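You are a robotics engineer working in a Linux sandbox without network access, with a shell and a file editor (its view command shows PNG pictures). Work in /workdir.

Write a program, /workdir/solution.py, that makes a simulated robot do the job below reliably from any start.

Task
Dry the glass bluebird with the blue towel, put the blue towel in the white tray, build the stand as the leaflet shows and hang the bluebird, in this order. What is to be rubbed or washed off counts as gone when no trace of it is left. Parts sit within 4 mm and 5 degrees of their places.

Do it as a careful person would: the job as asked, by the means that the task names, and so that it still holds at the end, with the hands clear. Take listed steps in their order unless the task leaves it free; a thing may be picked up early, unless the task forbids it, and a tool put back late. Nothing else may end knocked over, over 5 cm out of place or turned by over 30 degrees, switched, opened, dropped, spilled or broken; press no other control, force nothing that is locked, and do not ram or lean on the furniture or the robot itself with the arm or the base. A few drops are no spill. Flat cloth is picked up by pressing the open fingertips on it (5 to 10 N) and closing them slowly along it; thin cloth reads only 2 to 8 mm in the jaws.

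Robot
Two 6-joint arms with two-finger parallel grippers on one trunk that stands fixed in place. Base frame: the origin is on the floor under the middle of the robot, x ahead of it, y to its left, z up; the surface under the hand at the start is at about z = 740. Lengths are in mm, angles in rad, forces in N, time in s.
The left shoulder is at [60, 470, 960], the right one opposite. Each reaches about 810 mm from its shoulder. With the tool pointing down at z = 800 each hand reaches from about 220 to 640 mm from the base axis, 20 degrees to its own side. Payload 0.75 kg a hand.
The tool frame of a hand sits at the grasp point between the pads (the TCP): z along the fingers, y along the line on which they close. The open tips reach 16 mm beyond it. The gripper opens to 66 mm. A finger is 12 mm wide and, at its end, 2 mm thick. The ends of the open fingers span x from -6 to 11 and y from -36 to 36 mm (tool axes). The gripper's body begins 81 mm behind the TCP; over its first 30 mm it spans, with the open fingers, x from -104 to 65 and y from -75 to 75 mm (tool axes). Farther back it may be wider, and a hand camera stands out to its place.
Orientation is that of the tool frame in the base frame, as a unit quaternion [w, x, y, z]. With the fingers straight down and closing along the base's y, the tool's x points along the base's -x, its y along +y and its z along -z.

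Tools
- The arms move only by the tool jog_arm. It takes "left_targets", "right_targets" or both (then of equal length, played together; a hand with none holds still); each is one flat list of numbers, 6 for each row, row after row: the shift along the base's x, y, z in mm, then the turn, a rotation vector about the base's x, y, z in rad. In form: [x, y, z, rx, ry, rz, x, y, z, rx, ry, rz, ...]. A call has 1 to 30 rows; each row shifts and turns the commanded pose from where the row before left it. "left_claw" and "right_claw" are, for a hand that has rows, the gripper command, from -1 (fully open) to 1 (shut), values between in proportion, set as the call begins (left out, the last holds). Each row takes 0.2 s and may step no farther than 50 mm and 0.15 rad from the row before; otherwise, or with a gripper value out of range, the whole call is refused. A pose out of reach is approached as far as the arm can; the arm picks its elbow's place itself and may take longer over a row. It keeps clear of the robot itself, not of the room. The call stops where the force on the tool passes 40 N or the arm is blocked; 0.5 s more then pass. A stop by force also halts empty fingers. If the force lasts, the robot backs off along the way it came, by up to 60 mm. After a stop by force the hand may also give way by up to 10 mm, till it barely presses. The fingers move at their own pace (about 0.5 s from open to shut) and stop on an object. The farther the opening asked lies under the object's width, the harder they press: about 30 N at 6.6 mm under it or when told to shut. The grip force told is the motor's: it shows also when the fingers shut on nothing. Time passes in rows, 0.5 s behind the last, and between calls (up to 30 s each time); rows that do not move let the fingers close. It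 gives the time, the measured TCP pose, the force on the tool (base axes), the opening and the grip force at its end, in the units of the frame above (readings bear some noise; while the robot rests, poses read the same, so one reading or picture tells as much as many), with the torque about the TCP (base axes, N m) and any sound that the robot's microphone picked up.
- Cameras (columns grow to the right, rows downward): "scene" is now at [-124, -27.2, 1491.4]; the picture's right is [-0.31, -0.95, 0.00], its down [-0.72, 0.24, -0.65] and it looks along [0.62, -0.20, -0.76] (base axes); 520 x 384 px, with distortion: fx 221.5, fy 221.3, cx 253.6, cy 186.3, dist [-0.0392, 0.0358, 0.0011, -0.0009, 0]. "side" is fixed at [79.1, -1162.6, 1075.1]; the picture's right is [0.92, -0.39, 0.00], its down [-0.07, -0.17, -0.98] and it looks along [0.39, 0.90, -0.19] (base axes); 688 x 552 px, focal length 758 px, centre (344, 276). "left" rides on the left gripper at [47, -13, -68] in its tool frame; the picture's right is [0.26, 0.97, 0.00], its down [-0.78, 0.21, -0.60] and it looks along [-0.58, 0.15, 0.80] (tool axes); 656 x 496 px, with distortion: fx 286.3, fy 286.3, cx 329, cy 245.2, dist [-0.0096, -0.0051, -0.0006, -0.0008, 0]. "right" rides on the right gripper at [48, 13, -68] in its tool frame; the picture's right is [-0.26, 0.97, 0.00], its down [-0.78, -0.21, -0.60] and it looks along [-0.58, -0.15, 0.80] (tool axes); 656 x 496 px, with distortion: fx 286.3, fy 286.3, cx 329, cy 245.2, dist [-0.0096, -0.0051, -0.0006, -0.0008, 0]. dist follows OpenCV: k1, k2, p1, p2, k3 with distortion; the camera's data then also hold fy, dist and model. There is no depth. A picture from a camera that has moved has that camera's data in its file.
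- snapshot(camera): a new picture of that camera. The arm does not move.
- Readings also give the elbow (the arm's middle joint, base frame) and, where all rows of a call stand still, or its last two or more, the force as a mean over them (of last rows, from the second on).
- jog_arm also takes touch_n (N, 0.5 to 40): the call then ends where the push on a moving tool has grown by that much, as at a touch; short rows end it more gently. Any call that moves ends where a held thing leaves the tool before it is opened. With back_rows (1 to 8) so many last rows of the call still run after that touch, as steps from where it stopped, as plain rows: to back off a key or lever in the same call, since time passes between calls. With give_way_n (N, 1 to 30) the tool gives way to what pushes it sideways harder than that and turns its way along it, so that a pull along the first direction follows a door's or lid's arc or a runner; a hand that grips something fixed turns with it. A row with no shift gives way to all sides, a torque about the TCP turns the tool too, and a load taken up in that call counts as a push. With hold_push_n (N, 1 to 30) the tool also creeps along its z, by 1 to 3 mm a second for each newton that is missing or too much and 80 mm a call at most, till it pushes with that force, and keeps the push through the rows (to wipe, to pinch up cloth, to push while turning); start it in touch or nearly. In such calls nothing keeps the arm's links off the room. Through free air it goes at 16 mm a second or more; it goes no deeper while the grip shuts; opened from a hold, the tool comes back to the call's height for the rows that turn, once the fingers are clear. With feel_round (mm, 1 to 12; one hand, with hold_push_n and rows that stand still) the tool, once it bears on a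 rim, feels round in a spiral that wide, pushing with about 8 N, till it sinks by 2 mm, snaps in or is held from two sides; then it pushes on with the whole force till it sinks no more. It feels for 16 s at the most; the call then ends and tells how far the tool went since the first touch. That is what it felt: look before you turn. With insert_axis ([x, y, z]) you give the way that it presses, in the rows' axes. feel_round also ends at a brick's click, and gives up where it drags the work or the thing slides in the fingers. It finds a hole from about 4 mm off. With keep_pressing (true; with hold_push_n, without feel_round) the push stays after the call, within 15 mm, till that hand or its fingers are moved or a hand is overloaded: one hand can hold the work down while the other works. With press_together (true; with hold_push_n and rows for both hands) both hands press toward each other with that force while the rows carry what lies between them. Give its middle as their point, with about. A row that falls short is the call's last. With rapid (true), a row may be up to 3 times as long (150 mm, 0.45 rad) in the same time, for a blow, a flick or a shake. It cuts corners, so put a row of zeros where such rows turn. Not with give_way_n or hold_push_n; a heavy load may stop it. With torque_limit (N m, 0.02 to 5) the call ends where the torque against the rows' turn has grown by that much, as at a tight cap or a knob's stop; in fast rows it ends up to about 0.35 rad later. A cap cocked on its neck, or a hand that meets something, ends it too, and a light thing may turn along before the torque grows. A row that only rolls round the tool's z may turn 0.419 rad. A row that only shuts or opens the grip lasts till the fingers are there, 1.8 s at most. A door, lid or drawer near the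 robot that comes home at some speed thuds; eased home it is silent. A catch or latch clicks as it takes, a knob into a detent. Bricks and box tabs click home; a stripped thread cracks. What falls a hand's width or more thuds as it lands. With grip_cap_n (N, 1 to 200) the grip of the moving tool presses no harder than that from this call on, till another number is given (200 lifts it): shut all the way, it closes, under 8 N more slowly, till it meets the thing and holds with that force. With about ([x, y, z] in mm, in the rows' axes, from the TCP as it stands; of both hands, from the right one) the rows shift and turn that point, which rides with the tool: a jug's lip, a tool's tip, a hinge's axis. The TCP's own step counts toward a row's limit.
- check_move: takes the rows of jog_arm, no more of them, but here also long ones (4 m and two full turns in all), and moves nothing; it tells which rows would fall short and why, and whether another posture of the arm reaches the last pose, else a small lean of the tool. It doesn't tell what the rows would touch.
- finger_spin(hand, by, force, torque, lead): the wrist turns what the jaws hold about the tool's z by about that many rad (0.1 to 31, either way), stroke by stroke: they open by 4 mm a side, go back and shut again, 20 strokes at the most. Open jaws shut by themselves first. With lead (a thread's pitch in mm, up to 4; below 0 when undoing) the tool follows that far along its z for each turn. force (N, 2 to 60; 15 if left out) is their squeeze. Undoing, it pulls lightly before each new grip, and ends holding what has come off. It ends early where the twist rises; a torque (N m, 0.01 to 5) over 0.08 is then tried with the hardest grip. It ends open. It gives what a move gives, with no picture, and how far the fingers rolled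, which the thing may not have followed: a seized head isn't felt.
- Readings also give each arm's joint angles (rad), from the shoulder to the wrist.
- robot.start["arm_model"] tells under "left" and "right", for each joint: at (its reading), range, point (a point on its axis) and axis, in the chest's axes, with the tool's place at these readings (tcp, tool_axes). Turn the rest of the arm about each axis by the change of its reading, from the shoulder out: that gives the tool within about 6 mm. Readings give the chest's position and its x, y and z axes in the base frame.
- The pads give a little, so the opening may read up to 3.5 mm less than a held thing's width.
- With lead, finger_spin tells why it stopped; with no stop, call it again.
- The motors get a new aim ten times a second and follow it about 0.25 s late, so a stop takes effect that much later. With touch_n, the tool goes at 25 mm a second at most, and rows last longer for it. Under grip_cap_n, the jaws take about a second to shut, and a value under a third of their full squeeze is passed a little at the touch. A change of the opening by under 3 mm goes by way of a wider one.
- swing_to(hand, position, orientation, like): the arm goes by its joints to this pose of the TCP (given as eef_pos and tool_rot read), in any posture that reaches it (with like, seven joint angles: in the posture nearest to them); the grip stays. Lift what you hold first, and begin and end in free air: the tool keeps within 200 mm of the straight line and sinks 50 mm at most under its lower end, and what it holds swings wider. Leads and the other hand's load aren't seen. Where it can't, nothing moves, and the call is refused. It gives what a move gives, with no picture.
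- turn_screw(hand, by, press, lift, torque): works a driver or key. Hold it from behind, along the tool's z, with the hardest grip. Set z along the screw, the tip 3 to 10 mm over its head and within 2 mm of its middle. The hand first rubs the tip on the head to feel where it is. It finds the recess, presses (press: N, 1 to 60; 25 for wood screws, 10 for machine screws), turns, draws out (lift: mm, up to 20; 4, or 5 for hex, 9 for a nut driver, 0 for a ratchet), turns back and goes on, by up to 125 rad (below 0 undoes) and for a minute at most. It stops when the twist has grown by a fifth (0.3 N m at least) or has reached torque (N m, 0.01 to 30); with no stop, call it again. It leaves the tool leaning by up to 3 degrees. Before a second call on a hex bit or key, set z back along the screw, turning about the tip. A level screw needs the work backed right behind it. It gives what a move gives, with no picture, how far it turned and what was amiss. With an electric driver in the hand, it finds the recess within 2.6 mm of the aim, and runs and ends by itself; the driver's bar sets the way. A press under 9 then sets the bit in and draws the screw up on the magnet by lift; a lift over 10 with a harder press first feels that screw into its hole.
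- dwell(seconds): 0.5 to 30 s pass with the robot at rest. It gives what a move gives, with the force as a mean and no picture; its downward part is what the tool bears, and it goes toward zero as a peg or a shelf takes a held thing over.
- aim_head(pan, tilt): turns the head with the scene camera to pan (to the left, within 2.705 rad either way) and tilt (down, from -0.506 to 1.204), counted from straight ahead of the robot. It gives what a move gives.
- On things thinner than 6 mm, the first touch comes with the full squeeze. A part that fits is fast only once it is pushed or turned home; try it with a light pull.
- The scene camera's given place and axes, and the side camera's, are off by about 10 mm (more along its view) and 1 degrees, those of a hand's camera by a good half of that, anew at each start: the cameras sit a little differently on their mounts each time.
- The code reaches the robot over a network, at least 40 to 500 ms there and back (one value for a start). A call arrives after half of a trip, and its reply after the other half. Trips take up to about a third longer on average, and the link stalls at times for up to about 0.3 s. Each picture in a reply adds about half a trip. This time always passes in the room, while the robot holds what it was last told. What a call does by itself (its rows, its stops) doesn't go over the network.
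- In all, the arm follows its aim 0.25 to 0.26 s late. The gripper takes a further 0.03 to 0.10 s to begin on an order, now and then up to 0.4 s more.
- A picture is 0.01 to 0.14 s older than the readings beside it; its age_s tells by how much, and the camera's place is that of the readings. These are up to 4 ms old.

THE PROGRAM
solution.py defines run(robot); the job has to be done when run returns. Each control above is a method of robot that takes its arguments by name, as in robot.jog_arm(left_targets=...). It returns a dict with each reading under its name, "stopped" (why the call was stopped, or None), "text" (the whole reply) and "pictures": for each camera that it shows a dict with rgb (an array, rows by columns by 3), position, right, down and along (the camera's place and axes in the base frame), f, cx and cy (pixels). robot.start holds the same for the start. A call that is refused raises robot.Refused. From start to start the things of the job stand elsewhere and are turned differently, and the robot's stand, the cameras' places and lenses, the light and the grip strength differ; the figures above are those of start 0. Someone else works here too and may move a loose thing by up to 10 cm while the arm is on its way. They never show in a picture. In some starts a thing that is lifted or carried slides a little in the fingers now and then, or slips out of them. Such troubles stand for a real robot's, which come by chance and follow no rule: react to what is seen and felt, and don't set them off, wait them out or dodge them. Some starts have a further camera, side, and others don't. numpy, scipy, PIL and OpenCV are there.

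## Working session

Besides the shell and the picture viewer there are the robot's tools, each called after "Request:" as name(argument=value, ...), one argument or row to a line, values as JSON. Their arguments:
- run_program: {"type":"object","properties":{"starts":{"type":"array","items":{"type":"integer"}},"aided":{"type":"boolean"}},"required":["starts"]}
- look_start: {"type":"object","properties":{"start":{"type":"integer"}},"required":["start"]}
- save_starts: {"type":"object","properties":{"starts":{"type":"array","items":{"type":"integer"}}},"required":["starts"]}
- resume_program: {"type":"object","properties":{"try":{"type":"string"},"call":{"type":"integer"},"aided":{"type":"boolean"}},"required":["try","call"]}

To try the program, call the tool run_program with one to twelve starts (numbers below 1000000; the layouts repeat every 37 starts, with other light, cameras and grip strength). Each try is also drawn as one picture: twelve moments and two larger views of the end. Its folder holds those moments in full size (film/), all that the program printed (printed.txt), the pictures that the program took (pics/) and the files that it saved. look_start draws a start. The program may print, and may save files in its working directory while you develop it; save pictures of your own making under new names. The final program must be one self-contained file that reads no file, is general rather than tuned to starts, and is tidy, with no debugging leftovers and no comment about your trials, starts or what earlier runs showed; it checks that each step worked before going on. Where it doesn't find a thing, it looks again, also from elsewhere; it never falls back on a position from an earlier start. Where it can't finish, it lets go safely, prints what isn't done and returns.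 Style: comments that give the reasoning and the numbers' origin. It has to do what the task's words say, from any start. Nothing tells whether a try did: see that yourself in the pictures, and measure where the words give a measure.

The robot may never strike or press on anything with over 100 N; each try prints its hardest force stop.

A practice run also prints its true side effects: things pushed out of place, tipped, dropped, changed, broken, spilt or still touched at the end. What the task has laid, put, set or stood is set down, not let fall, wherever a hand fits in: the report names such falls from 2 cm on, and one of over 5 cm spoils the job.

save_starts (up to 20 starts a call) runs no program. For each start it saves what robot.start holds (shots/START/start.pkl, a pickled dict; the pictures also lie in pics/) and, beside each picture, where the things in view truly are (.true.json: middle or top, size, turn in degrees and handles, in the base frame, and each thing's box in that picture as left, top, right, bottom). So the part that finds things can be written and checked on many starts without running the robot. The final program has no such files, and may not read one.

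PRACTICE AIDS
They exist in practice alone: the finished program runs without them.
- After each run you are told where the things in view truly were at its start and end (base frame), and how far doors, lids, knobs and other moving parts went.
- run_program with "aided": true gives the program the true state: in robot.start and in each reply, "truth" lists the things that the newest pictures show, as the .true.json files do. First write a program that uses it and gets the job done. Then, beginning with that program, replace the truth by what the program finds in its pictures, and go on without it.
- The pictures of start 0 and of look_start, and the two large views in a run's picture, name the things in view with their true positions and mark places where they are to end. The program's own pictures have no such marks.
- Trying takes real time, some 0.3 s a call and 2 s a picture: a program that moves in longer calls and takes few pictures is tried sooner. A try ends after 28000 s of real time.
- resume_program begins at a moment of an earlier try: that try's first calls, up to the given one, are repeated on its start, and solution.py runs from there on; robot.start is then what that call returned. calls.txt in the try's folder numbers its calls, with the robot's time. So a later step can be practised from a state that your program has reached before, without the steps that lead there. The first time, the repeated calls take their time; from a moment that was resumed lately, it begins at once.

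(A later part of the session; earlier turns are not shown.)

View /workdir/dev/m.png

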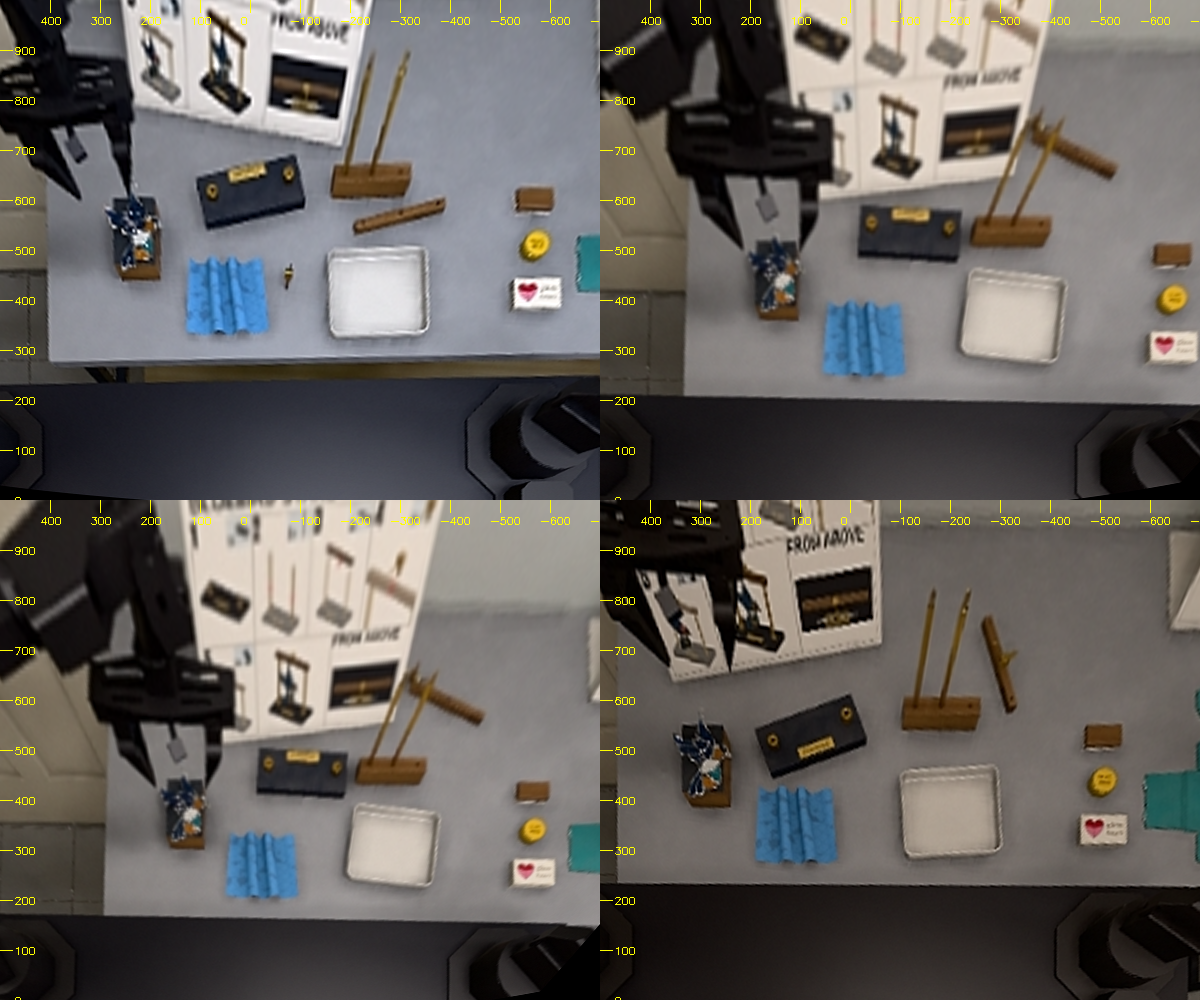

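```bash
cd /workdir; mkdir -p src; cat > src/a_geom.py <<'E'
import numpy as np
import cv2
from scipy import ndimage
from scipy.optimize import least_squares
from scipy.spatial.transform import Rotation

# ----------------------------------------------------------------------------------------------
# Geometry. A pose is a 4 x 4 matrix in the base frame; lengths are in mm, angles in rad.
# ----------------------------------------------------------------------------------------------
TABLE = 740.0
EX, EY, EZ = np.eye(3)


class Trouble(Exception):
    """A step did not work as it should."""


def vec(*a):
    return np.array(a, float)


def unit(v):
    v = np.asarray(v, float)
    return v / np.maximum(np.linalg.norm(v, axis=-1, keepdims=True), 1e-12)


def norm(v):
    return float(np.linalg.norm(v))


def wrap(a, period=2 * np.pi):
    return (a + period / 2) % period - period / 2


def turn(w):
    return cv2.Rodrigues(np.asarray(w, float))[0]


def turn_of(R):
    return Rotation.from_matrix(R).as_rotvec()


def about(axis, a):
    """Turns about x (0), y (1) or z (2) for any array of angles."""
    a = np.asarray(a, float)
    i, j = (axis + 1) % 3, (axis + 2) % 3
    R = np.zeros(a.shape + (3, 3))
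    R[..., axis, axis] = 1
    R[..., i, i] = R[..., j, j] = np.cos(a)
    R[..., j, i] = np.sin(a)
    R[..., i, j] = -np.sin(a)
    return R


def pose(p=(0, 0, 0), R=np.eye(3)):
    p, R = np.asarray(p, float), np.asarray(R, float)
    T = np.zeros(np.broadcast_shapes(p.shape[:-1], R.shape[:-2]) + (4, 4))
    T[..., :3, :3], T[..., :3, 3], T[..., 3, 3] = R, p, 1
    return T


def flat(x, y, yaw, z=TABLE):
    return pose((x, y, z), about(2, yaw))


def inv(T):
    return np.linalg.inv(T)


def at(T, p):
    """Points p of the frame T in the frame that T is given in."""
    return np.asarray(p, float) @ T[:3, :3].T + T[:3, 3]


def shifted(T, d):
    return pose(T[..., :3, 3] + d, T[..., :3, :3])


def nudged(T, x):
    """T shifted by x[:3] and turned by x[3:6] about its own origin (outer axes)."""
    return pose(T[:3, 3] + x[:3], turn(x[3:6]) @ T[:3, :3])


def gap_between(A, B):
    """The nudge that takes A to B."""
    return np.r_[B[:3, 3] - A[:3, 3], turn_of(B[:3, :3] @ A[:3, :3].T)]


def yaw_of(T):
    return float(np.arctan2(T[1, 0], T[0, 0]))


def heading(a):
    return vec(np.cos(a), np.sin(a), 0)


def tool_axes(azimuth, tilt, roll=0.0):
    """Fingers down, then leant by tilt so that they point toward azimuth, then rolled about their
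    own axis. With no roll the jaws close along a level line and the camera hangs underneath."""
    return about(2, azimuth) @ about(1, np.pi - np.asarray(tilt)) @ about(2, roll)


# ----------------------------------------------------------------------------------------------
# Arm kinematics. The link lengths and joint ranges are those of robot.start["arm_model"].
# Joints: waist, shoulder, elbow, forearm roll, wrist pitch, wrist roll; the left arm's waist and
# rolls count the other way round, which is undone when they are read.
# ----------------------------------------------------------------------------------------------
SHOULDER = {"left": vec(60, 470, 960), "right": vec(60, -470, 960)}
UPPER_ARM, UPPER_KINK, FOREARM, HAND = 305.9, 0.1974, 300.0, 199.8
# The ranges less a margin. The wrist pitch stays positive and the elbow a little bent: that keeps
# every path in joint space clear of the two singular postures.
Q_LOW = vec(-2.0, -1.2, 0.40, -2.9, 0.15, -2.95)
Q_HIGH = vec(2.0, 1.19, 2.95, 2.9, 2.10, 2.95)


def forward(side, q):
    """Tool pose, elbow and wrist centre for any array of joint vectors."""
    q = np.asarray(q, float)
    R = about(2, q[..., 0])
    elbow = SHOULDER[side] + UPPER_ARM * (R @ about(1, q[..., 1] + UPPER_KINK))[..., 2]
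    R = R @ about(1, q[..., 1] + q[..., 2])
    wrist = elbow + FOREARM * R[..., 2]
    R = R @ about(2, q[..., 3]) @ about(1, q[..., 4]) @ about(2, q[..., 5])
    return pose(wrist + HAND * R[..., 2], R), elbow, wrist


def inverse(side, T):
    """Joint vectors (elbow up) for any array of tool poses; NaN where the arm is too short."""
    R = T[..., :3, :3]
    w = T[..., :3, 3] - HAND * R[..., 2] - SHOULDER[side]
    c = ((w * w).sum(-1) - UPPER_ARM ** 2 - FOREARM ** 2) / (2 * UPPER_ARM * FOREARM)
    bend = np.arccos(np.where(np.abs(c) <= 1, c, np.nan))
    waist = np.arctan2(w[..., 1], w[..., 0])
    lean = (np.arctan2(np.hypot(w[..., 0], w[..., 1]), w[..., 2])
            - np.arctan2(FOREARM * np.sin(bend), UPPER_ARM + FOREARM * c))
    M = np.swapaxes(about(2, waist) @ about(1, lean + bend), -1, -2) @ R
    return np.stack([waist, lean - UPPER_KINK, bend + UPPER_KINK, np.arctan2(M[..., 1, 2], M[..., 0, 2]),
                     np.arccos(np.clip(M[..., 2, 2], -1, 1)), np.arctan2(M[..., 2, 1], -M[..., 2, 0])], -1)


def joint_room(q):
    """The least distance of any joint from its limit; negative where a pose is out of reach."""
    return np.nan_to_num(np.minimum(q - Q_LOW, Q_HIGH - q).min(-1), nan=-1.0)


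# ----------------------------------------------------------------------------------------------
# Clearance. The robot and what it carries are sets of balls (x, y, z, radius), the room is boxes.
# ----------------------------------------------------------------------------------------------
def balls_along(a, b, r, step=None):
    a, b = np.asarray(a, float), np.asarray(b, float)
    n = int(np.ceil(norm(b - a) / (step or 1.2 * r))) + 1
    return np.c_[np.linspace(a, b, n), np.full(n, r)]


def finger_balls(opening):
    """A finger tapers from its 2 x 12 mm end at z = 16 to about 40 mm at the slide."""
    one = [(0, 2, 11, 6), (0, 4, 1, 7.5), (0, 7, -12, 10), (0, 11, -28, 13), (0, 15, -46, 18), (0, 18, -66, 21)]
    return np.array([(x, s * (opening / 2 + y), z, r) for s in (-1, 1) for x, y, z, r in one], float)


def palm_balls(side):
    """The slide (150 mm wide), the bracket on the -x side, the motor and the hand's camera."""
    y = -13 if side == "left" else 13
    return np.vstack([balls_along((0, -58, -99), (0, 58, -99), 26, 20), balls_along((-35, 0, -112), (-82, 0, -108), 30, 24),
                      balls_along((0, 0, -130), (0, 0, -200), 36), balls_along((49, y, -71), (40, y, -95), 16)])


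class Box:
    def __init__(self, T, low, high):
        low, high = np.asarray(low, float), np.asarray(high, float)
        self.centre, self.axes, self.half = at(T, (low + high) / 2), T[:3, :3], (high - low) / 2

    def distance(self, p):
        d = np.abs((p - self.centre) @ self.axes) - self.half
        return np.linalg.norm(np.maximum(d, 0), axis=-1) + np.minimum(d.max(-1), 0)


def clearance(balls, boxes):
    """The least gap between each set of balls (..., n, 4) and the boxes."""
    least = np.full(balls.shape[:-2], 1e3)
    points = balls[..., :3].reshape(-1, 3)
    low, high = np.nanmin(points, 0), np.nanmax(points, 0)
    for box in boxes:
        reach = np.abs(box.axes) @ box.half + 120
        if np.all(box.centre - reach < high) and np.all(box.centre + reach > low):
            least = np.minimum(least, (box.distance(balls[..., :3]) - balls[..., 3]).min(-1))
    return least


def moved_balls(T, balls):
    centres = balls[:, :3] @ np.swapaxes(T[..., :3, :3], -1, -2) + T[..., None, :3, 3]
    return np.concatenate([centres, np.broadcast_to(balls[:, 3:], centres.shape[:-1] + (1,))], -1)


def link_balls(side, elbow, wrist):
    s = np.linspace(0, 1, 8)[:, None]
    upper = SHOULDER[side] + s[3:] * (elbow[..., None, :] - SHOULDER[side])
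    fore = elbow[..., None, :] + s * (wrist - elbow)[..., None, :]
    centres = np.concatenate([upper, fore], -2)
    return np.concatenate([centres, np.full(centres.shape[:-1] + (1,), 42.0)], -1)


def find_path(start, goal, free, rng):
    """A path in joint space, as a list of corners: straight if that is free, else by two random
    trees that grow toward each other, then shortened. free(q) tells it for an array of postures."""
    weight = vec(3, 3, 2, 0.6, 0.8, 0.5)        # about the lever of each joint, in 200 mm

    def steps(a, b):
        return np.linspace(a, b, int(norm((b - a) * weight) / 0.05) + 2)[1:]

    def clear(a, b):
        return bool(free(steps(a, b)).all())

    def grow(tree, target):
        near = int(np.argmin(np.linalg.norm((np.array([n for n, _ in tree]) - target) * weight, axis=1)))
        line = steps(tree[near][0], target)
        ok = free(line)
        n = len(line) if ok.all() else int(np.argmin(ok)) - 1
        if n > 0:
            tree.append((line[n - 1], near))
        return n > 0, ok.all()

    def branch(tree):
        out, k = [], len(tree) - 1
        while k is not None:
            out.append(tree[k][0])
            k = tree[k][1]
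        return out

    if clear(start, goal):
        return [start, goal]
    trees = [[(start, None)], [(goal, None)]]
    for k in range(400):
        a, b = trees[k % 2], trees[1 - k % 2]
        sample = start + rng.random() * (goal - start) + rng.normal(size=6) * (0.15 + k / 400) / np.sqrt(weight)
        sample[1] -= 0.3 * rng.random()          # the free room is above the table
        if grow(a, np.clip(sample, Q_LOW, Q_HIGH))[0] and grow(b, a[-1][0])[1]:
            path = branch(trees[0])[::-1] + branch(trees[1])[1:]
            break
    else:
        return None
    for _ in range(40):
        if len(path) < 3:
            break
        i, j = np.sort(rng.choice(len(path) - 1, 2, replace=False))
        a, b = (path[k] + rng.random() * (path[k + 1] - path[k]) for k in (i, j))
        if clear(a, b):
            path = path[:i + 1] + [a, b] + path[j + 1:]
    return path

E
cat > src/b_arm.py <<'E'

# ----------------------------------------------------------------------------------------------
# The arms
# ----------------------------------------------------------------------------------------------
class Arm:
    def __init__(self, rig, side):
        self.rig, self.side = rig, side
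        self.load = np.zeros((0, 4))            # balls of what the hand carries, in the tool frame
        self.command = self.reading()
        self.opening = 66.0

    def value(self, name):
        return self.rig.last[self.side + "_" + name]

    def reading(self):
        w, x, y, z = self.value("tool_rot")
        return pose(self.value("eef_pos"), Rotation.from_quat([x, y, z, w]).as_matrix())

    def joints(self):
        s = -1 if self.side == "left" else 1
        return np.delete(self.value("joint angles"), 2) * vec(s, 1, 1, s, 1, s)

    def balls(self, q, opening=None):
        T, elbow, wrist = forward(self.side, q)
        own = np.vstack([finger_balls(self.opening if opening is None else opening), palm_balls(self.side), self.load])
        return np.concatenate([moved_balls(T, own), link_balls(self.side, elbow, wrist)], -2)

    def room(self, q, ignore=()):
        b = self.balls(q)
        other = self.rig.other(self)
        o = other.balls(other.joints())
        d = (np.linalg.norm(b[..., :, None, :3] - o[::2, :3], axis=-1) - b[..., :, None, 3] - o[::2, 3]).min((-1, -2))
        return np.minimum(d - 15, clearance(b, self.rig.obstacles(ignore)))

    def send(self, poses, **options):
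        for k in range(0, len(poses), 30):
            rows = []
            for T in poses[k:k + 30]:
                rows += [float(x) for x in gap_between(self.command, T)]
                self.command = T
            reply = self.rig.call("jog_arm", **{self.side + "_targets": rows}, **options)
            if reply["stopped"]:
                print("STOP", reply["stopped"])
                self.command = self.reading()
                return reply["stopped"]
        return None

    def along(self, corners, speed=200.0, **options):
        dense = np.vstack([np.linspace(a, b, 40)[1:] for a, b in zip(corners, corners[1:])])
        poses = forward(self.side, dense)[0]
        rows, last = [], self.command
        for T, after in zip(poses, poses[1:]):
            d = gap_between(last, after)
            if norm(d[:3]) > min(0.2 * speed, 45) or norm(d[3:]) > min(speed / 1500, 0.135):
                rows.append(T)
                last = T
        return self.send(rows + [poses[-1]], **options)

    def travel(self, q, margin=15.0, ignore=(), speed=200.0):
        start = inverse(self.side, self.command)
        margin = min(margin, self.room(start, ignore) - 2, self.room(q, ignore) - 2)
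        path = find_path(start, q, lambda x: self.room(x, ignore) > margin, self.rig.rng)
        if path is None:
            raise Trouble("no free way for the %s arm" % self.side)
        return self.along(path, speed)

    def jaws(self, opening, **options):
        self.opening = max(opening, 0.0)
        return self.send([self.command], **{self.side + "_claw": float(np.clip(1 - opening / 33.0, -1, 1))}, **options)


class Rig:
    def __init__(self, robot):
        self.robot, self.last = robot, robot.start
        self.rng = np.random.default_rng(1)
        self.left, self.right = Arm(self, "left"), Arm(self, "right")
        self.boxes = {"table": [Box(pose(), (150, -1500, 600), (1200, 900, TABLE))],
                      "platform": [Box(pose(), (-400, -700, 600), (185, 700, 835))]}

    def other(self, arm):
        return self.right if arm is self.left else self.left

    def obstacles(self, ignore=()):
        return [b for name, boxes in self.boxes.items() if name not in ignore for b in boxes]

    def call(self, name, **arguments):
        self.last = getattr(self.robot, name)(**arguments)
        return self.last

E
cat > dev/aid.py <<'E'

import pickle
LOG=[]
def truth_boxes(rig, truth):
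    for k,t in enumerate(truth):
        if 'size' in t and 'centre' in t and t.get('tilt',0)==0:
            h=np.array(t['size'])/2
            rig.boxes[t['name']+(str(round(t['centre'][1])) if 'upright' in t['name'] else '')]=[Box(flat(*t['centre'][:2],np.radians(t['yaw']),t['centre'][2]),-h,h)]
        if t['name']=='glass bluebird':
            rig.boxes['block']=[Box(flat(*t['centre'][:2],0),(-70,-45,0),(70,45,48))]
    u=[t['centre'] for t in truth if 'upright' in t['name']]
    if u: rig.boxes['holder']=[Box(flat(u[0][0],max(a[1] for a in u),0),(-22,-130,0),(22,22,36))]
    d=[t for t in truth if t['name']=='dish']
    if d: rig.boxes['tray']=[Box(flat(*d[0]['top'][:2],np.radians(d[0]['yaw'])),(-100,-88,0),(100,88,25))]
def snap(rig,cam,name=None):
    o=rig.robot.snapshot(camera=cam)
    LOG.append(dict(name=name,cam=cam,pic=o['pictures'][cam],truth=o.get('truth'),last={k:v for k,v in rig.last.items() if k not in('pictures','truth')},cmd={a.side:a.command for a in (rig.left,rig.right)}))
    return o
def save(): pickle.dump(LOG,open('log.pkl','wb'))
CAMP={'left':vec(47.3,-12.6,-67.5),'right':vec(47.6,12.5,-68.8)}
def aim(h,p,R,dist,d=(-0.25,0,0.97)):
    d=np.array(d,float); d[1]-=CAMP[h][1]/dist; d=unit(d)
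    return pose(np.array(p,float)-R@(CAMP[h]+d*dist),R)
E
cat > dev/e1.py <<'E'
def run(robot):
    rig=Rig(robot); truth=robot.start['truth']; truth_boxes(rig,truth)
    B=[t for t in truth if t['name']=='slate stand base'][0]['centre']
    rig.boxes['leaflet']=[Box(pose(),(620,-350,740),(900,300,1010))]
    rng=np.random.default_rng(5)
    for arm in (rig.left,rig.right):
        h=arm.side; home=arm.joints(); n=0
        az0=np.arctan2(B[1]-SHOULDER[h][1],B[0]-SHOULDER[h][0])
        while n<26:
            R=tool_axes(az0+rng.uniform(-1.3,1.3),rng.uniform(0,1.1),rng.uniform(-1.6,1.6) if n%2 else rng.uniform(-.4,.4))
            T=aim(h,np.array(B)+rng.normal(size=3)*[15,15,0],R,rng.uniform(150,260),d=(-0.22,0,0.97))
            q=inverse(h,T)
            if joint_room(q)<0 or arm.room(q)<25: continue
            arm.travel(q,margin=25); snap(rig,h,'cal'); n+=1
            if n%9==0:
                for k in range(4):
                    q=q+vec(1,1,-1,1,1,1)*(1 if k%2 else -1)*-0.05*vec(.5,.3,.5,1,1,1)
                    arm.travel(q,margin=10); snap(rig,h,'rev')
        for g in (66,45,25,10,0):
            arm.jaws(g); snap(rig,h,'fing'); print(g,arm.value('finger_gap'))
        arm.jaws(66)
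        arm.travel(home)
    save()
E
cat src/a_geom.py src/b_arm.py dev/aid.py dev/e1.py > solution.py
```

```text
(no output)
```

Request:
run_program(
  starts=[12,33],
  aided=true,
)

```text
start 12: the program ran to its end; ended at 200 s after 162 calls; force stops 0; side effects: none; picture: runs/007_start12/film.png
truly, at the start (base frame, mm): blue towel middle [333.0, 0.0, 748.0], its own corners [[266.0, 81.0, 746.0], [266.0, -82.0, 750.0], [405.0, -71.0, 748.0], [405.0, 71.0, 755.0]], 83% lying open; glass bluebird middle [441.0, 170.0, 787.0], turned -90.0 degrees; dish top [349.0, -280.0, 744.0], turned -96.0 degrees; slate stand base middle [471.0, -8.0, 757.0], turned -90.0 degrees; brass upright middle [545.0, -230.0, 847.0], turned -90.0 degrees; brass upright middle [545.0, -280.0, 847.0], turned -90.0 degrees; oak cross bar middle [571.0, -416.0, 748.0], turned 27.0 degrees; brass hook middle [483.0, -273.0, 746.0], turned -45.0 degrees; mailer left inner wall middle [390.0, -733.0, 741.0], turned to 0.0 degrees (shut 90.0, open 0.0); mailer left wall top middle [390.0, -773.0, 741.0], turned to 0.0 degrees (shut 90.0, open 0.0); mailer left front ear middle [294.0, -829.0, 741.0], turned to -0.0 degrees (shut 90.0, open 0.0); heart case middle [325.0, -605.0, 748.0], turned -90.0 degrees; mailer left outer wall middle [390.0, -814.0, 741.0], turned to -0.0 degrees (shut 90.0, open 0.0); wax pot middle [420.0, -605.0, 748.0], turned -90.0 degrees; mailer left back ear middle [485.0, -829.0, 741.0], turned to 0.0 degrees (shut 90.0, open 0.0); buffer middle [510.0, -605.0, 748.0], turned -90.0 degrees
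truly, at the end (base frame, mm): blue towel middle [333.0, 0.0, 748.0], its own corners [[266.0, 81.0, 746.0], [266.0, -82.0, 750.0], [405.0, -71.0, 748.0], [405.0, 71.0, 755.0]], 83% lying open; glass bluebird middle [441.0, 170.0, 787.0], turned -90.0 degrees; dish top [349.0, -280.0, 744.0], turned -96.0 degrees; slate stand base middle [471.0, -8.0, 757.0], turned -90.0 degrees; brass upright middle [545.0, -230.0, 847.0], turned -90.0 degrees; brass upright middle [545.0, -280.0, 847.0], turned -90.0 degrees; oak cross bar middle [571.0, -416.0, 748.0], turned 27.0 degrees; brass hook middle [483.0, -273.0, 746.0], turned -45.0 degrees; mailer left inner wall middle [390.0, -733.0, 741.0], turned to 0.0 degrees (shut 90.0, open 0.0); mailer left wall top middle [390.0, -773.0, 741.0], turned to 0.0 degrees (shut 90.0, open 0.0); mailer left front ear middle [294.0, -829.0, 741.0], turned to -0.0 degrees (shut 90.0, open 0.0); mailer left outer wall middle [390.0, -814.0, 741.0], turned to -0.0 degrees (shut 90.0, open 0.0); heart case middle [325.0, -605.0, 748.0], turned -90.0 degrees; wax pot middle [420.0, -605.0, 748.0], turned -90.0 degrees; mailer left back ear middle [485.0, -829.0, 741.0], turned to 0.0 degrees (shut 90.0, open 0.0); buffer middle [510.0, -605.0, 748.0], turned -90.0 degrees
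truly, parts that move: mailer left inner wall turns from 90 (shut) to 0 (open) degrees: 0 at the start, 0 to 0 on the way, 0 at the end; mailer left wall top turns from 90 (shut) to 0 (open) degrees: 0 at the start, 0 to 0 on the way, 0 at the end; mailer left front ear turns from 90 (shut) to 0 (open) degrees: -0 at the start, -0 to -0 on the way, -0 at the end; mailer left outer wall turns from 90 (shut) to 0 (open) degrees: -0 at the start, -0 to -0 on the way, -0 at the end; mailer left back ear turns from 90 (shut) to 0 (open) degrees: 0 at the start, 0 to 0 on the way, 0 at the end
66 65.9
45 44.9
25 25.1
10 9.9
0 0.0
66 66.1
45 44.8
25 25.1
10 10.1
0 0.0

start 33: the program ran to its end; ended at 237 s after 164 calls; force stops 0; side effects: none; picture: runs/007_start33/film.png
truly, at the start (base frame, mm): blue towel middle [333.0, 0.0, 748.0], its own corners [[266.0, 81.0, 746.0], [266.0, -82.0, 750.0], [405.0, -71.0, 748.0], [405.0, 71.0, 755.0]], 83% lying open; glass bluebird middle [441.0, 170.0, 787.0], turned -90.0 degrees; dish top [342.0, -247.0, 744.0], turned -85.0 degrees; slate stand base middle [494.0, -6.0, 757.0], turned -89.0 degrees; brass upright middle [545.0, -230.0, 847.0], turned -90.0 degrees; brass upright middle [545.0, -280.0, 847.0], turned -90.0 degrees; oak cross bar middle [487.0, -268.0, 748.0], turned -88.0 degrees; brass hook middle [485.0, -264.0, 761.0], turned -6.0 degrees; white tray middle [342.0, -247.0, 752.0], turned -85.0 degrees; bluebird stand leaflet middle [756.0, -102.0, 873.0], turned -78.0 degrees
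truly, at the end (base frame, mm): blue towel middle [333.0, 0.0, 748.0], its own corners [[266.0, 81.0, 746.0], [266.0, -82.0, 750.0], [405.0, -71.0, 748.0], [405.0, 71.0, 755.0]], 83% lying open; glass bluebird middle [441.0, 170.0, 787.0], turned -90.0 degrees; dish top [342.0, -247.0, 744.0], turned -85.0 degrees; slate stand base middle [494.0, -6.0, 757.0], turned -89.0 degrees; brass upright middle [545.0, -230.0, 847.0], turned -90.0 degrees; brass upright middle [545.0, -280.0, 847.0], turned -90.0 degrees; oak cross bar middle [487.0, -268.0, 748.0], turned -88.0 degrees; brass hook middle [485.0, -264.0, 761.0], turned -6.0 degrees; white tray middle [342.0, -247.0, 752.0], turned -85.0 degrees; bluebird stand leaflet middle [756.0, -102.0, 873.0], turned -78.0 degrees
66 66.0
45 45.3
25 25.0
10 9.9
0 0.1
66 65.8
45 45.0
25 25.0
10 10.1
0 0.0
```

```bash
cd /workdir; ls runs
```

```text
002_start1
004_start1
005_start1
006_start1
007_start12
007_start33
```

```bash
cd /workdir; cat > src/c_vision.py <<'E'

# ----------------------------------------------------------------------------------------------
# Pictures
# ----------------------------------------------------------------------------------------------
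class View:
    """One picture, balanced on the grey table, with the camera's lens and its place as told."""

    def __init__(self, picture):
        rgb = picture["rgb"].astype(np.float32)
        some = rgb[::4, ::4].reshape(-1, 3)
        top, low = some.max(1), some.min(1)
        grey = some[(low > 45) & (top < 245) & (top - low < 0.3 * top)]
        white = np.median(grey / grey.mean(1, keepdims=True), 0) * np.median(grey.mean(1)) if len(grey) > 200 else 130.0
        self.rgb = (rgb / white).astype(np.float32)         # the table reads about 1, 1, 1
        self.height, self.width = rgb.shape[:2]
        self.focal = vec(picture["f"], picture.get("fy", picture["f"]))
        self.middle = vec(picture["cx"], picture["cy"])
        self.lens = np.asarray(picture.get("dist", np.zeros(5)), float)
        axes = np.column_stack([picture["right"], picture["down"], picture["along"]])
        self.told = pose(picture["position"], Rotation.from_matrix(axes).as_matrix())
        self.camera = self.told
        self.hidden = np.zeros(rgb.shape[:2], bool)

    def bent(self, n):
        k1, k2, p1, p2, k3 = self.lens
        x, y = n[..., 0], n[..., 1]
        r = np.minimum(x * x + y * y, 3.0)                  # past the picture's corners the model folds back
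        g = 1 + r * (k1 + r * (k2 + r * k3))
        return np.stack([x * g + 2 * p1 * x * y + p2 * (r + 2 * x * x), y * g + p1 * (r + 2 * y * y) + 2 * p2 * x * y], -1)

    def pixel(self, points, camera=None):
        camera = self.camera if camera is None else camera
        d = (np.asarray(points, float) - camera[:3, 3]) @ camera[:3, :3]
        return self.middle + self.focal * self.bent(np.clip(d[..., :2] / np.maximum(d[..., 2:], 1e-3), -20, 20))

    def ray(self, pixels):
        want = (np.asarray(pixels, float) - self.middle) / self.focal
        n = want.copy()
        for _ in range(5):
            n += want - self.bent(n)
        return unit(np.concatenate([n, np.ones(n.shape[:-1] + (1,))], -1) @ self.camera[:3, :3].T)

    def on_level(self, pixels, z):
        d, eye = self.ray(pixels), self.camera[:3, 3]
        return eye + d * ((z - eye[2]) / np.minimum(d[..., 2:], -1e-3))

    def sees(self, pixels, border=3):
        u, v = pixels[..., 0], pixels[..., 1]
        inside = (u > border) & (u < self.width - 1 - border) & (v > border) & (v < self.height - 1 - border)
        return inside & ~self.hidden[np.clip(v, 0, self.height - 1).astype(int), np.clip(u, 0, self.width - 1).astype(int)]

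    def sample(self, pixels, image=None):
        image = self.rgb if image is None else image
        flat_ = pixels.reshape(-1, pixels.shape[-2], 2).astype(np.float32)
        out = cv2.remap(image, flat_[..., 0], flat_[..., 1], cv2.INTER_LINEAR, borderMode=cv2.BORDER_REPLICATE)
        return out.reshape(pixels.shape[:-1] + image.shape[2:])


# ----------------------------------------------------------------------------------------------
# Models and their fit to pictures. A model is a list of shapes in the thing's own frame. Each
# shape gives the points of its outline as seen from an eye, and says which lines of sight it
# blocks. An outline point carries its way out of the shape and a contrast: the weights of red,
# green and blue that are higher inside than outside.
# ----------------------------------------------------------------------------------------------
WARM = vec(0.6, 0.4, -1.0)          # brass or oak against anything grey, however bright
DARK = vec(-0.33, -0.33, -0.33)     # slate against the table
BRIGHT = -DARK
GLOW = vec(0.9, 0.7, -0.6)          # a lit brass or oak face against slate or shade
HOLE = vec(-1.0, -0.8, 0.0)         # a hole in brass or oak
YELLOW = vec(-0.8, 2.2, -1.4)       # brass against oak as well as against grey


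def outline(points, tangents, outward, contrast):
    points = np.asarray(points, float)
    return np.hstack([points] + [np.broadcast_to(a, points.shape) for a in (tangents, outward, contrast)])


def spaced(a, b, step):
    n = max(int(norm(b - a) / step), 2)
    return a + (b - a) * ((np.arange(n) + 0.5) / n)[:, None]


class Cuboid:
    """low_edges: whether the edges on the table count; contact shadow blurs them."""

    def __init__(self, low, high, contrast, step=4.0, low_edges=True):
        self.low, self.high = np.asarray(low, float), np.asarray(high, float)
        self.contrast, self.step, self.low_edges = contrast, step, low_edges

    def outline(self, eye):
        ends, out = np.array([self.low, self.high]), []
        facing = np.array([eye < self.low, eye > self.high])
        for k, a, b in np.ndindex(3, 2, 2) if self.contrast is not None else ():
            i, j = (k + 1) % 3, (k + 2) % 3
            p, way = self.low.copy(), np.zeros(3)
            p[i], p[j], way[i], way[j] = ends[a, i], ends[b, j], 2 * a - 1, 2 * b - 1
            if facing[a, i] != facing[b, j] and (self.low_edges or way[2] > 0):
                q = p.copy()
                q[k] = self.high[k]
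                out.append(outline(spaced(p, q, self.step), np.eye(3)[k], way, self.contrast))
        return out

    def blocks(self, points, eye):
        d = eye - points
        d = np.where(np.abs(d) < 1e-9, 1e-9, d)
        t = np.array([(self.low + 0.3 - points) / d, (self.high - 0.3 - points) / d])
        return np.maximum(t.min(0).max(-1), 0) < np.minimum(t.max(0).min(-1), 1)


class Cylinder:
    def __init__(self, a, b, radius, contrast, step=4.0):
        self.a, self.b, self.radius = np.asarray(a, float), np.asarray(b, float), radius
        self.contrast, self.step, self.axis = contrast, step, unit(self.b - self.a)

    def outline(self, eye):
        across = eye - self.a - (eye - self.a) @ self.axis * self.axis
        c = self.radius / max(norm(across), 1e-6)
        if c >= 1 or self.contrast is None:
            return []
        u = unit(across)
        ways = [c * u + s * np.sqrt(1 - c * c) * np.cross(self.axis, u) for s in (-1, 1)]
        return [outline(spaced(self.a, self.b, self.step) + self.radius * w, self.axis, w, self.contrast) for w in ways]

    def blocks(self, points, eye):
        d, o = eye - points, points - self.a
        da, oa = d @ self.axis, o @ self.axis
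        dr, orr = d - da[:, None] * self.axis, o - oa[:, None] * self.axis
        a, b = (dr * dr).sum(1) + 1e-9, (dr * orr).sum(1)
        root = b * b - a * ((orr * orr).sum(1) - (self.radius - 0.3) ** 2)
        s = np.sqrt(np.maximum(root, 0))
        da = np.where(np.abs(da) < 1e-9, 1e-9, da)
        caps = np.array([0.3 - oa, norm(self.b - self.a) - 0.3 - oa]) / da
        return (root > 0) & (np.maximum(np.maximum((-b - s) / a, caps.min(0)), 0)
                             < np.minimum(np.minimum((-b + s) / a, caps.max(0)), 1))


class Mark:
    """A closed line (counter-clockwise about its normal) on a flat face."""

    def __init__(self, corners, normal, contrast, step=2.0):
        corners, self.normal = np.asarray(corners, float), np.asarray(normal, float)
        parts = []
        for a, b in zip(corners, np.roll(corners, -1, 0)):
            points = spaced(a, b, step) if norm(b - a) > 1.5 * step else [(a + b) / 2]
            parts.append(outline(points, unit(b - a), np.cross(unit(b - a), self.normal), contrast))
        self.rows = np.vstack(parts)

    def outline(self, eye):
        return [self.rows] if unit(eye - self.rows[0, :3]) @ self.normal > 0.15 else []

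    def blocks(self, points, eye):
        return np.zeros(len(points), bool)


def circle(centre, radius, contrast, up=1, n=20):
    a = up * np.arange(n) * 2 * np.pi / n
    ring = np.c_[np.cos(a), np.sin(a), 0 * a] * radius / np.cos(np.pi / n)
    return Mark(np.asarray(centre, float) + ring, up * EZ, contrast, step=99)


def rectangle(centre, half_x, half_y, contrast, step=2.0, up=1):
    corners = np.array([(-1, -1, 0), (1, -1, 0), (1, 1, 0), (-1, 1, 0)][::up]) * (half_x, half_y, 0)
    return Mark(np.asarray(centre, float) + corners, up * EZ, contrast, step)


def visible_outline(view, camera, things, k):
    """The outline points of things[k] that the camera sees; things is a list of (model, pose)."""
    model, T = things[k]
    eye = camera[:3, 3]
    rows = [r for shape in model for r in shape.outline(at(inv(T), eye))]
    if not rows:
        return np.zeros((0, 12))
    rows = np.vstack(rows)
    world = at(T, rows[:, :3])
    keep = view.sees(view.pixel(world, camera)) & ((world - eye) @ camera[:3, 2] > 20)
    for other, U in things:
        back = inv(U)
        for shape in other:
            keep &= ~shape.blocks(at(back, world), at(back, eye))
    return rows[keep]


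def find_edges(view, camera, T, rows, reach):
    """For each outline point the best edge within reach pixels across it: its pixel, the
    outline's normal there and the edge's strength."""
    p = view.pixel(at(T, rows[:, :3]), camera)
    t = unit(view.pixel(at(T, rows[:, :3] + 0.1 * rows[:, 3:6]), camera) - p)
    n = np.c_[t[:, 1], -t[:, 0]]
    out = view.pixel(at(T, rows[:, :3] + 0.1 * rows[:, 6:9]), camera) - p
    n *= np.where((n * out).sum(1) < 0, -1, 1)[:, None]
    s = np.arange(-reach - 2, reach + 2.01, 0.5)
    line = p[:, None] + s[:, None] * n[:, None]
    colours = sum(view.sample(line + side * t[:, None]) for side in (-1.0, 0.0, 1.0)) / 3
    fall = -ndimage.gaussian_filter1d((colours * rows[:, None, 9:]).sum(-1), 1.6, axis=1, order=1) * 2
    fall *= view.sees(line, 1)
    peak = np.zeros(fall.shape, bool)
    peak[:, 3:-3] = ((fall[:, 1:-1] >= fall[:, :-2]) & (fall[:, 1:-1] > fall[:, 2:]))[:, 2:-2]
    worth = np.where(peak, np.sqrt(np.maximum(fall, 0)) * np.exp(-0.5 * (s / (0.8 * reach)) ** 2), 0)
    i, j = np.arange(len(p)), np.clip(worth.argmax(1), 1, len(s) - 2)
    a, b, c = fall[i, j - 1], fall[i, j], fall[i, j + 1]
    offset = s[j] + 0.25 * np.clip((a - c) / np.minimum(a - 2 * b + c, -1e-9), -1, 1)
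    return p + offset[:, None] * n, n, np.where(worth.max(1) > 0, b, 0)


class Fit:
    """Fits parameters x to pictures. scene(x) gives a list of (view, camera pose, things). spread
    holds how far each parameter may well lie from its first value; extra(x) adds residuals."""

    def __init__(self, scene, x, spread, reaches=(12, 8, 5, 3, 2, 2), extra=None):
        first = np.array(x, float)
        self.x, spread = first.copy(), np.asarray(spread, float)
        for reach in reaches:
            found = []
            for v, (view, camera, things) in enumerate(scene(self.x)):
                for k, (_, T) in enumerate(things):
                    rows = visible_outline(view, camera, things, k)
                    if len(rows):
                        found.append((v, k, rows[:, :3]) + find_edges(view, camera, T, rows, reach))
            self.count, self.matched, self.share = 0, 0, 0.0
            if not found:
                return

            def misses(y):
                s = scene(y)
                return np.concatenate([((s[v][0].pixel(at(s[v][2][k][1], pts), s[v][1]) - e) * n).sum(1)
                                       for v, k, pts, e, n, _ in found])

            def prior(y):
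                return np.r_[(y - first) / spread, extra(y) if extra else []]

            trust = np.clip(np.concatenate([f[5] for f in found]) / 0.04 - 0.25, 0, 1)
            noise = 0.5 + 0.25 * reach          # pixels; neighbouring points err together, hence not less
            steps = np.diag(np.minimum(spread, 1.0) * 1e-3)
            r, p = misses(self.x), prior(self.x)
            J = np.array([(misses(self.x + d) - r) / d.max() for d in steps]).T
            P = np.array([(prior(self.x + d) - p) / d.max() for d in steps]).T
            move = np.zeros(len(first))
            for scale in (1.0, 0.5, 0.3, 0.25, 0.25):
                w = trust / (1 + ((r + J @ move) / (scale * reach)) ** 2) ** 2 / noise ** 2
                self.information = J.T @ (J * w[:, None]) + P.T @ P
                move = -np.linalg.solve(self.information, J.T @ (w * r) + P.T @ p)
            self.x = self.x + move
        r = misses(self.x)
        good = (trust > 0.3) & (np.abs(r) < 1.0)
        self.count, self.matched, self.share = len(r), int(good.sum()), float(good.mean())
        self.error = float(np.sqrt(np.mean(r[good] ** 2))) if good.any() else 9.0
        self.found, self.good = found, good

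    def doubt(self):
        return np.sqrt(np.diag(np.linalg.inv(self.information)))

E
cat > dev/dv.py <<'E'
import sys,os,pickle,glob
_src=''.join(open(f).read() for f in sorted(glob.glob('/workdir/src/*.py')))
exec(compile(_src,'SRC','exec'))
np.set_printoptions(precision=2,suppress=True,linewidth=170)
def draw(view,camera,things,sc=1,crop=None,im=None,col=(0,0,255)):
    if im is None:
        im=np.clip(view.rgb[...,::-1]*130,0,255).astype(np.uint8)
        im=cv2.resize(im,None,fx=sc,fy=sc,interpolation=cv2.INTER_CUBIC)
    for k,(m,T) in enumerate(things):
        rows=visible_outline(view,camera,things,k)
        for u in view.pixel(at(T,rows[:,:3]),camera):
            cv2.circle(im,(int(((u[0]+.5)*sc-.5)*16),int(((u[1]+.5)*sc-.5)*16)),12,col,-1,cv2.LINE_AA,4)
    if crop is not None: im=im[int(crop[1]*sc):int(crop[3]*sc),int(crop[0]*sc):int(crop[2]*sc)]
    return im
def mont(ims,cols,name='/workdir/dev/m.png',sc=1):
    H=max(i.shape[0] for i in ims); W=max(i.shape[1] for i in ims)
    out=np.zeros(((len(ims)+cols-1)//cols*H,cols*W,3),np.uint8)
    for k,i in enumerate(ims): out[k//cols*H:k//cols*H+i.shape[0],k%cols*W:k%cols*W+i.shape[1]]=i if i.ndim==3 else i[...,None]
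    if sc!=1: out=cv2.resize(out,None,fx=sc,fy=sc,interpolation=cv2.INTER_AREA)
    cv2.imwrite(name,out)
def load(p): return pickle.load(open(p,'rb'))
def read_pose(last,h):
    w,x,y,z=last[h+'_tool_rot']; return pose(last[h+'_eef_pos'],Rotation.from_quat([x,y,z,w]).as_matrix())
def read_q(last,h):
    s=-1 if h=='left' else 1
    return np.delete(last[h+'_joint angles'],2)*vec(s,1,1,s,1,s)
E
cat > dev/t.py <<'E'
exec(open('/workdir/dev/dv.py').read())
L=load('runs/007_start12/log.pkl')
ims=[e['pic']['rgb'][...,::-1] for e in L if e['name']=='fing']
mont([ims[i] for i in (0,2,4,5,7,9)],3,sc=0.7)
print([ (t['name'],t.get('box')) for t in L[0]['truth']])
E
python3 dev/t.py
```

```text
[('blue towel', None), ('glass bluebird', None), ('dish', None), ('slate stand base', None), ('brass upright', None), ('brass upright', None), ('oak cross bar', None), ('brass hook', None), ('mailer left inner wall', None), ('mailer left wall top', None), ('mailer left front ear', None), ('heart case', None), ('mailer left outer wall', None), ('wax pot', None), ('bluebird stand leaflet', None), ('white tray', None)]
```

View /workdir/dev/m.png

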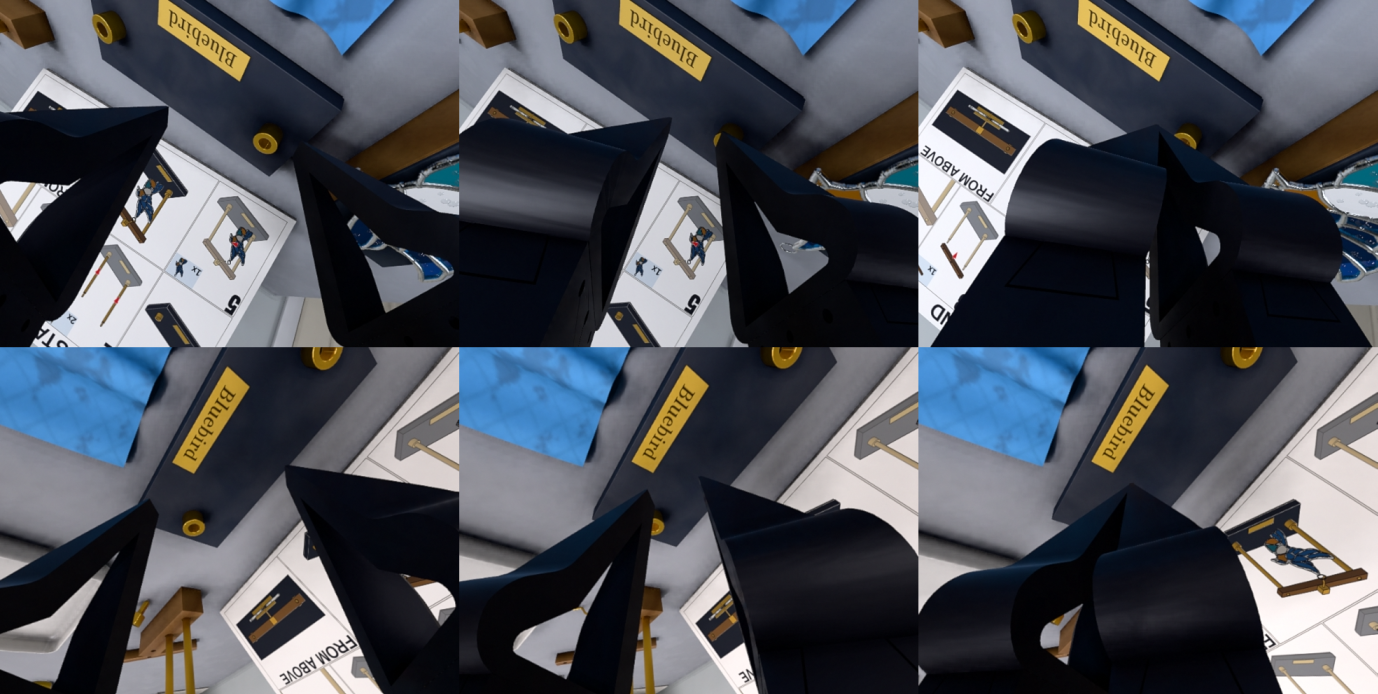

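```bash
cd /workdir; python3 - <<'E'
s=open('src/c_vision.py').read()
a=s.index('class Cuboid:'); b=s.index('class Cylinder:')
s=s[:a]+'''class Prism:
    """A rectangle (x0, x1, y0, y1, z) swept to another. skip names the faces (axis, end) whose
    edges do not count, such as the one on the table, which contact shadow blurs."""

    def __init__(self, lower, upper, contrast, step=4.0, skip=()):
        c = np.array([[[(r[i], r[2 + j], r[4]) for r in (lower, upper)] for j in (0, 1)] for i in (0, 1)], float)
        self.normals, self.offsets, self.edges = np.zeros((3, 2, 3)), np.zeros((3, 2)), []
        for axis, end in np.ndindex(3, 2):
            face = c.take(end, axis)
            n = unit(np.cross(face[1, 1] - face[0, 0], face[0, 1] - face[1, 0]))
            n *= np.sign(n @ (face.mean((0, 1)) - c.mean((0, 1, 2))))
            self.normals[axis, end], self.offsets[axis, end] = n, n @ face[0, 0]
        for k, a, b in np.ndindex(3, 2, 2) if contrast is not None else ():
            one, two = ((k + 1) % 3, a), ((k + 2) % 3, b)
            if one not in skip and two not in skip:
                p, q = np.transpose(c, (one[0], two[0], k, 3))[a, b]
                way = unit(self.normals[one] + self.normals[two])
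                self.edges.append((one, two, outline(spaced(p, q, step), unit(q - p), way, contrast)))
        self.corners = c.reshape(-1, 3)

    def outline(self, eye):
        facing = self.normals @ eye > self.offsets
        return [rows for one, two, rows in self.edges if facing[one] != facing[two]]

    def blocks(self, points, eye):
        normals = self.normals.reshape(6, 3)
        depth, rate = self.offsets.ravel() - 0.3 - points @ normals.T, (eye - points) @ normals.T
        t = depth / np.where(np.abs(rate) < 1e-9, 1e-9, rate)
        return np.where(rate < 0, t, 0).max(1).clip(0) < np.where(rate >= 0, t, 1).min(1).clip(None, 1)


def cuboid(low, high, contrast, step=4.0, skip=()):
    return Prism((low[0], high[0], low[1], high[1], low[2]), (low[0], high[0], low[1], high[1], high[2]), contrast, step, skip)


'''+s[b:]
open('src/c_vision.py','w').write(s)
E
cat > dev/t.py <<'E'
exec(open('/workdir/dev/dv.py').read())
def finger(d,s):
    w0,t0,w1,t1,xc=d
    y=lambda t:(0,t) if s>0 else (-t,0)
    return [Prism((xc-w1,xc+w1,*y(t1),-24),(-w0,w0,*y(t0),16),DARK,step=1.5,skip=[(2,0)])]
S=[]
for r in ('007_start12','007_start33'):
    L=load(f'runs/{r}/log.pkl')
    for h in ('left','right'):
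        es=[e for e in L if e['name']=='fing' and e['cam']==h][:3]+[e for e in L if e['name']=='cal' and e['cam']==h][::4]
        S.append([(View(e['pic']),e['last'][h+'_finger_gap'],inv(read_pose(e['last'],h))) for e in es])
d=[6,2,14,18,0]
ims=[]
for s in S:
    v,g,B=s[0]; cam=B@v.told
    ims.append(draw(v,cam,[(finger(d,k),pose((0,k*g/2,0))) for k in (-1,1)],sc=1.5,crop=(100,100,556,400)))
mont(ims,2)
E
python3 dev/t.py
```

```text
(no output)
```

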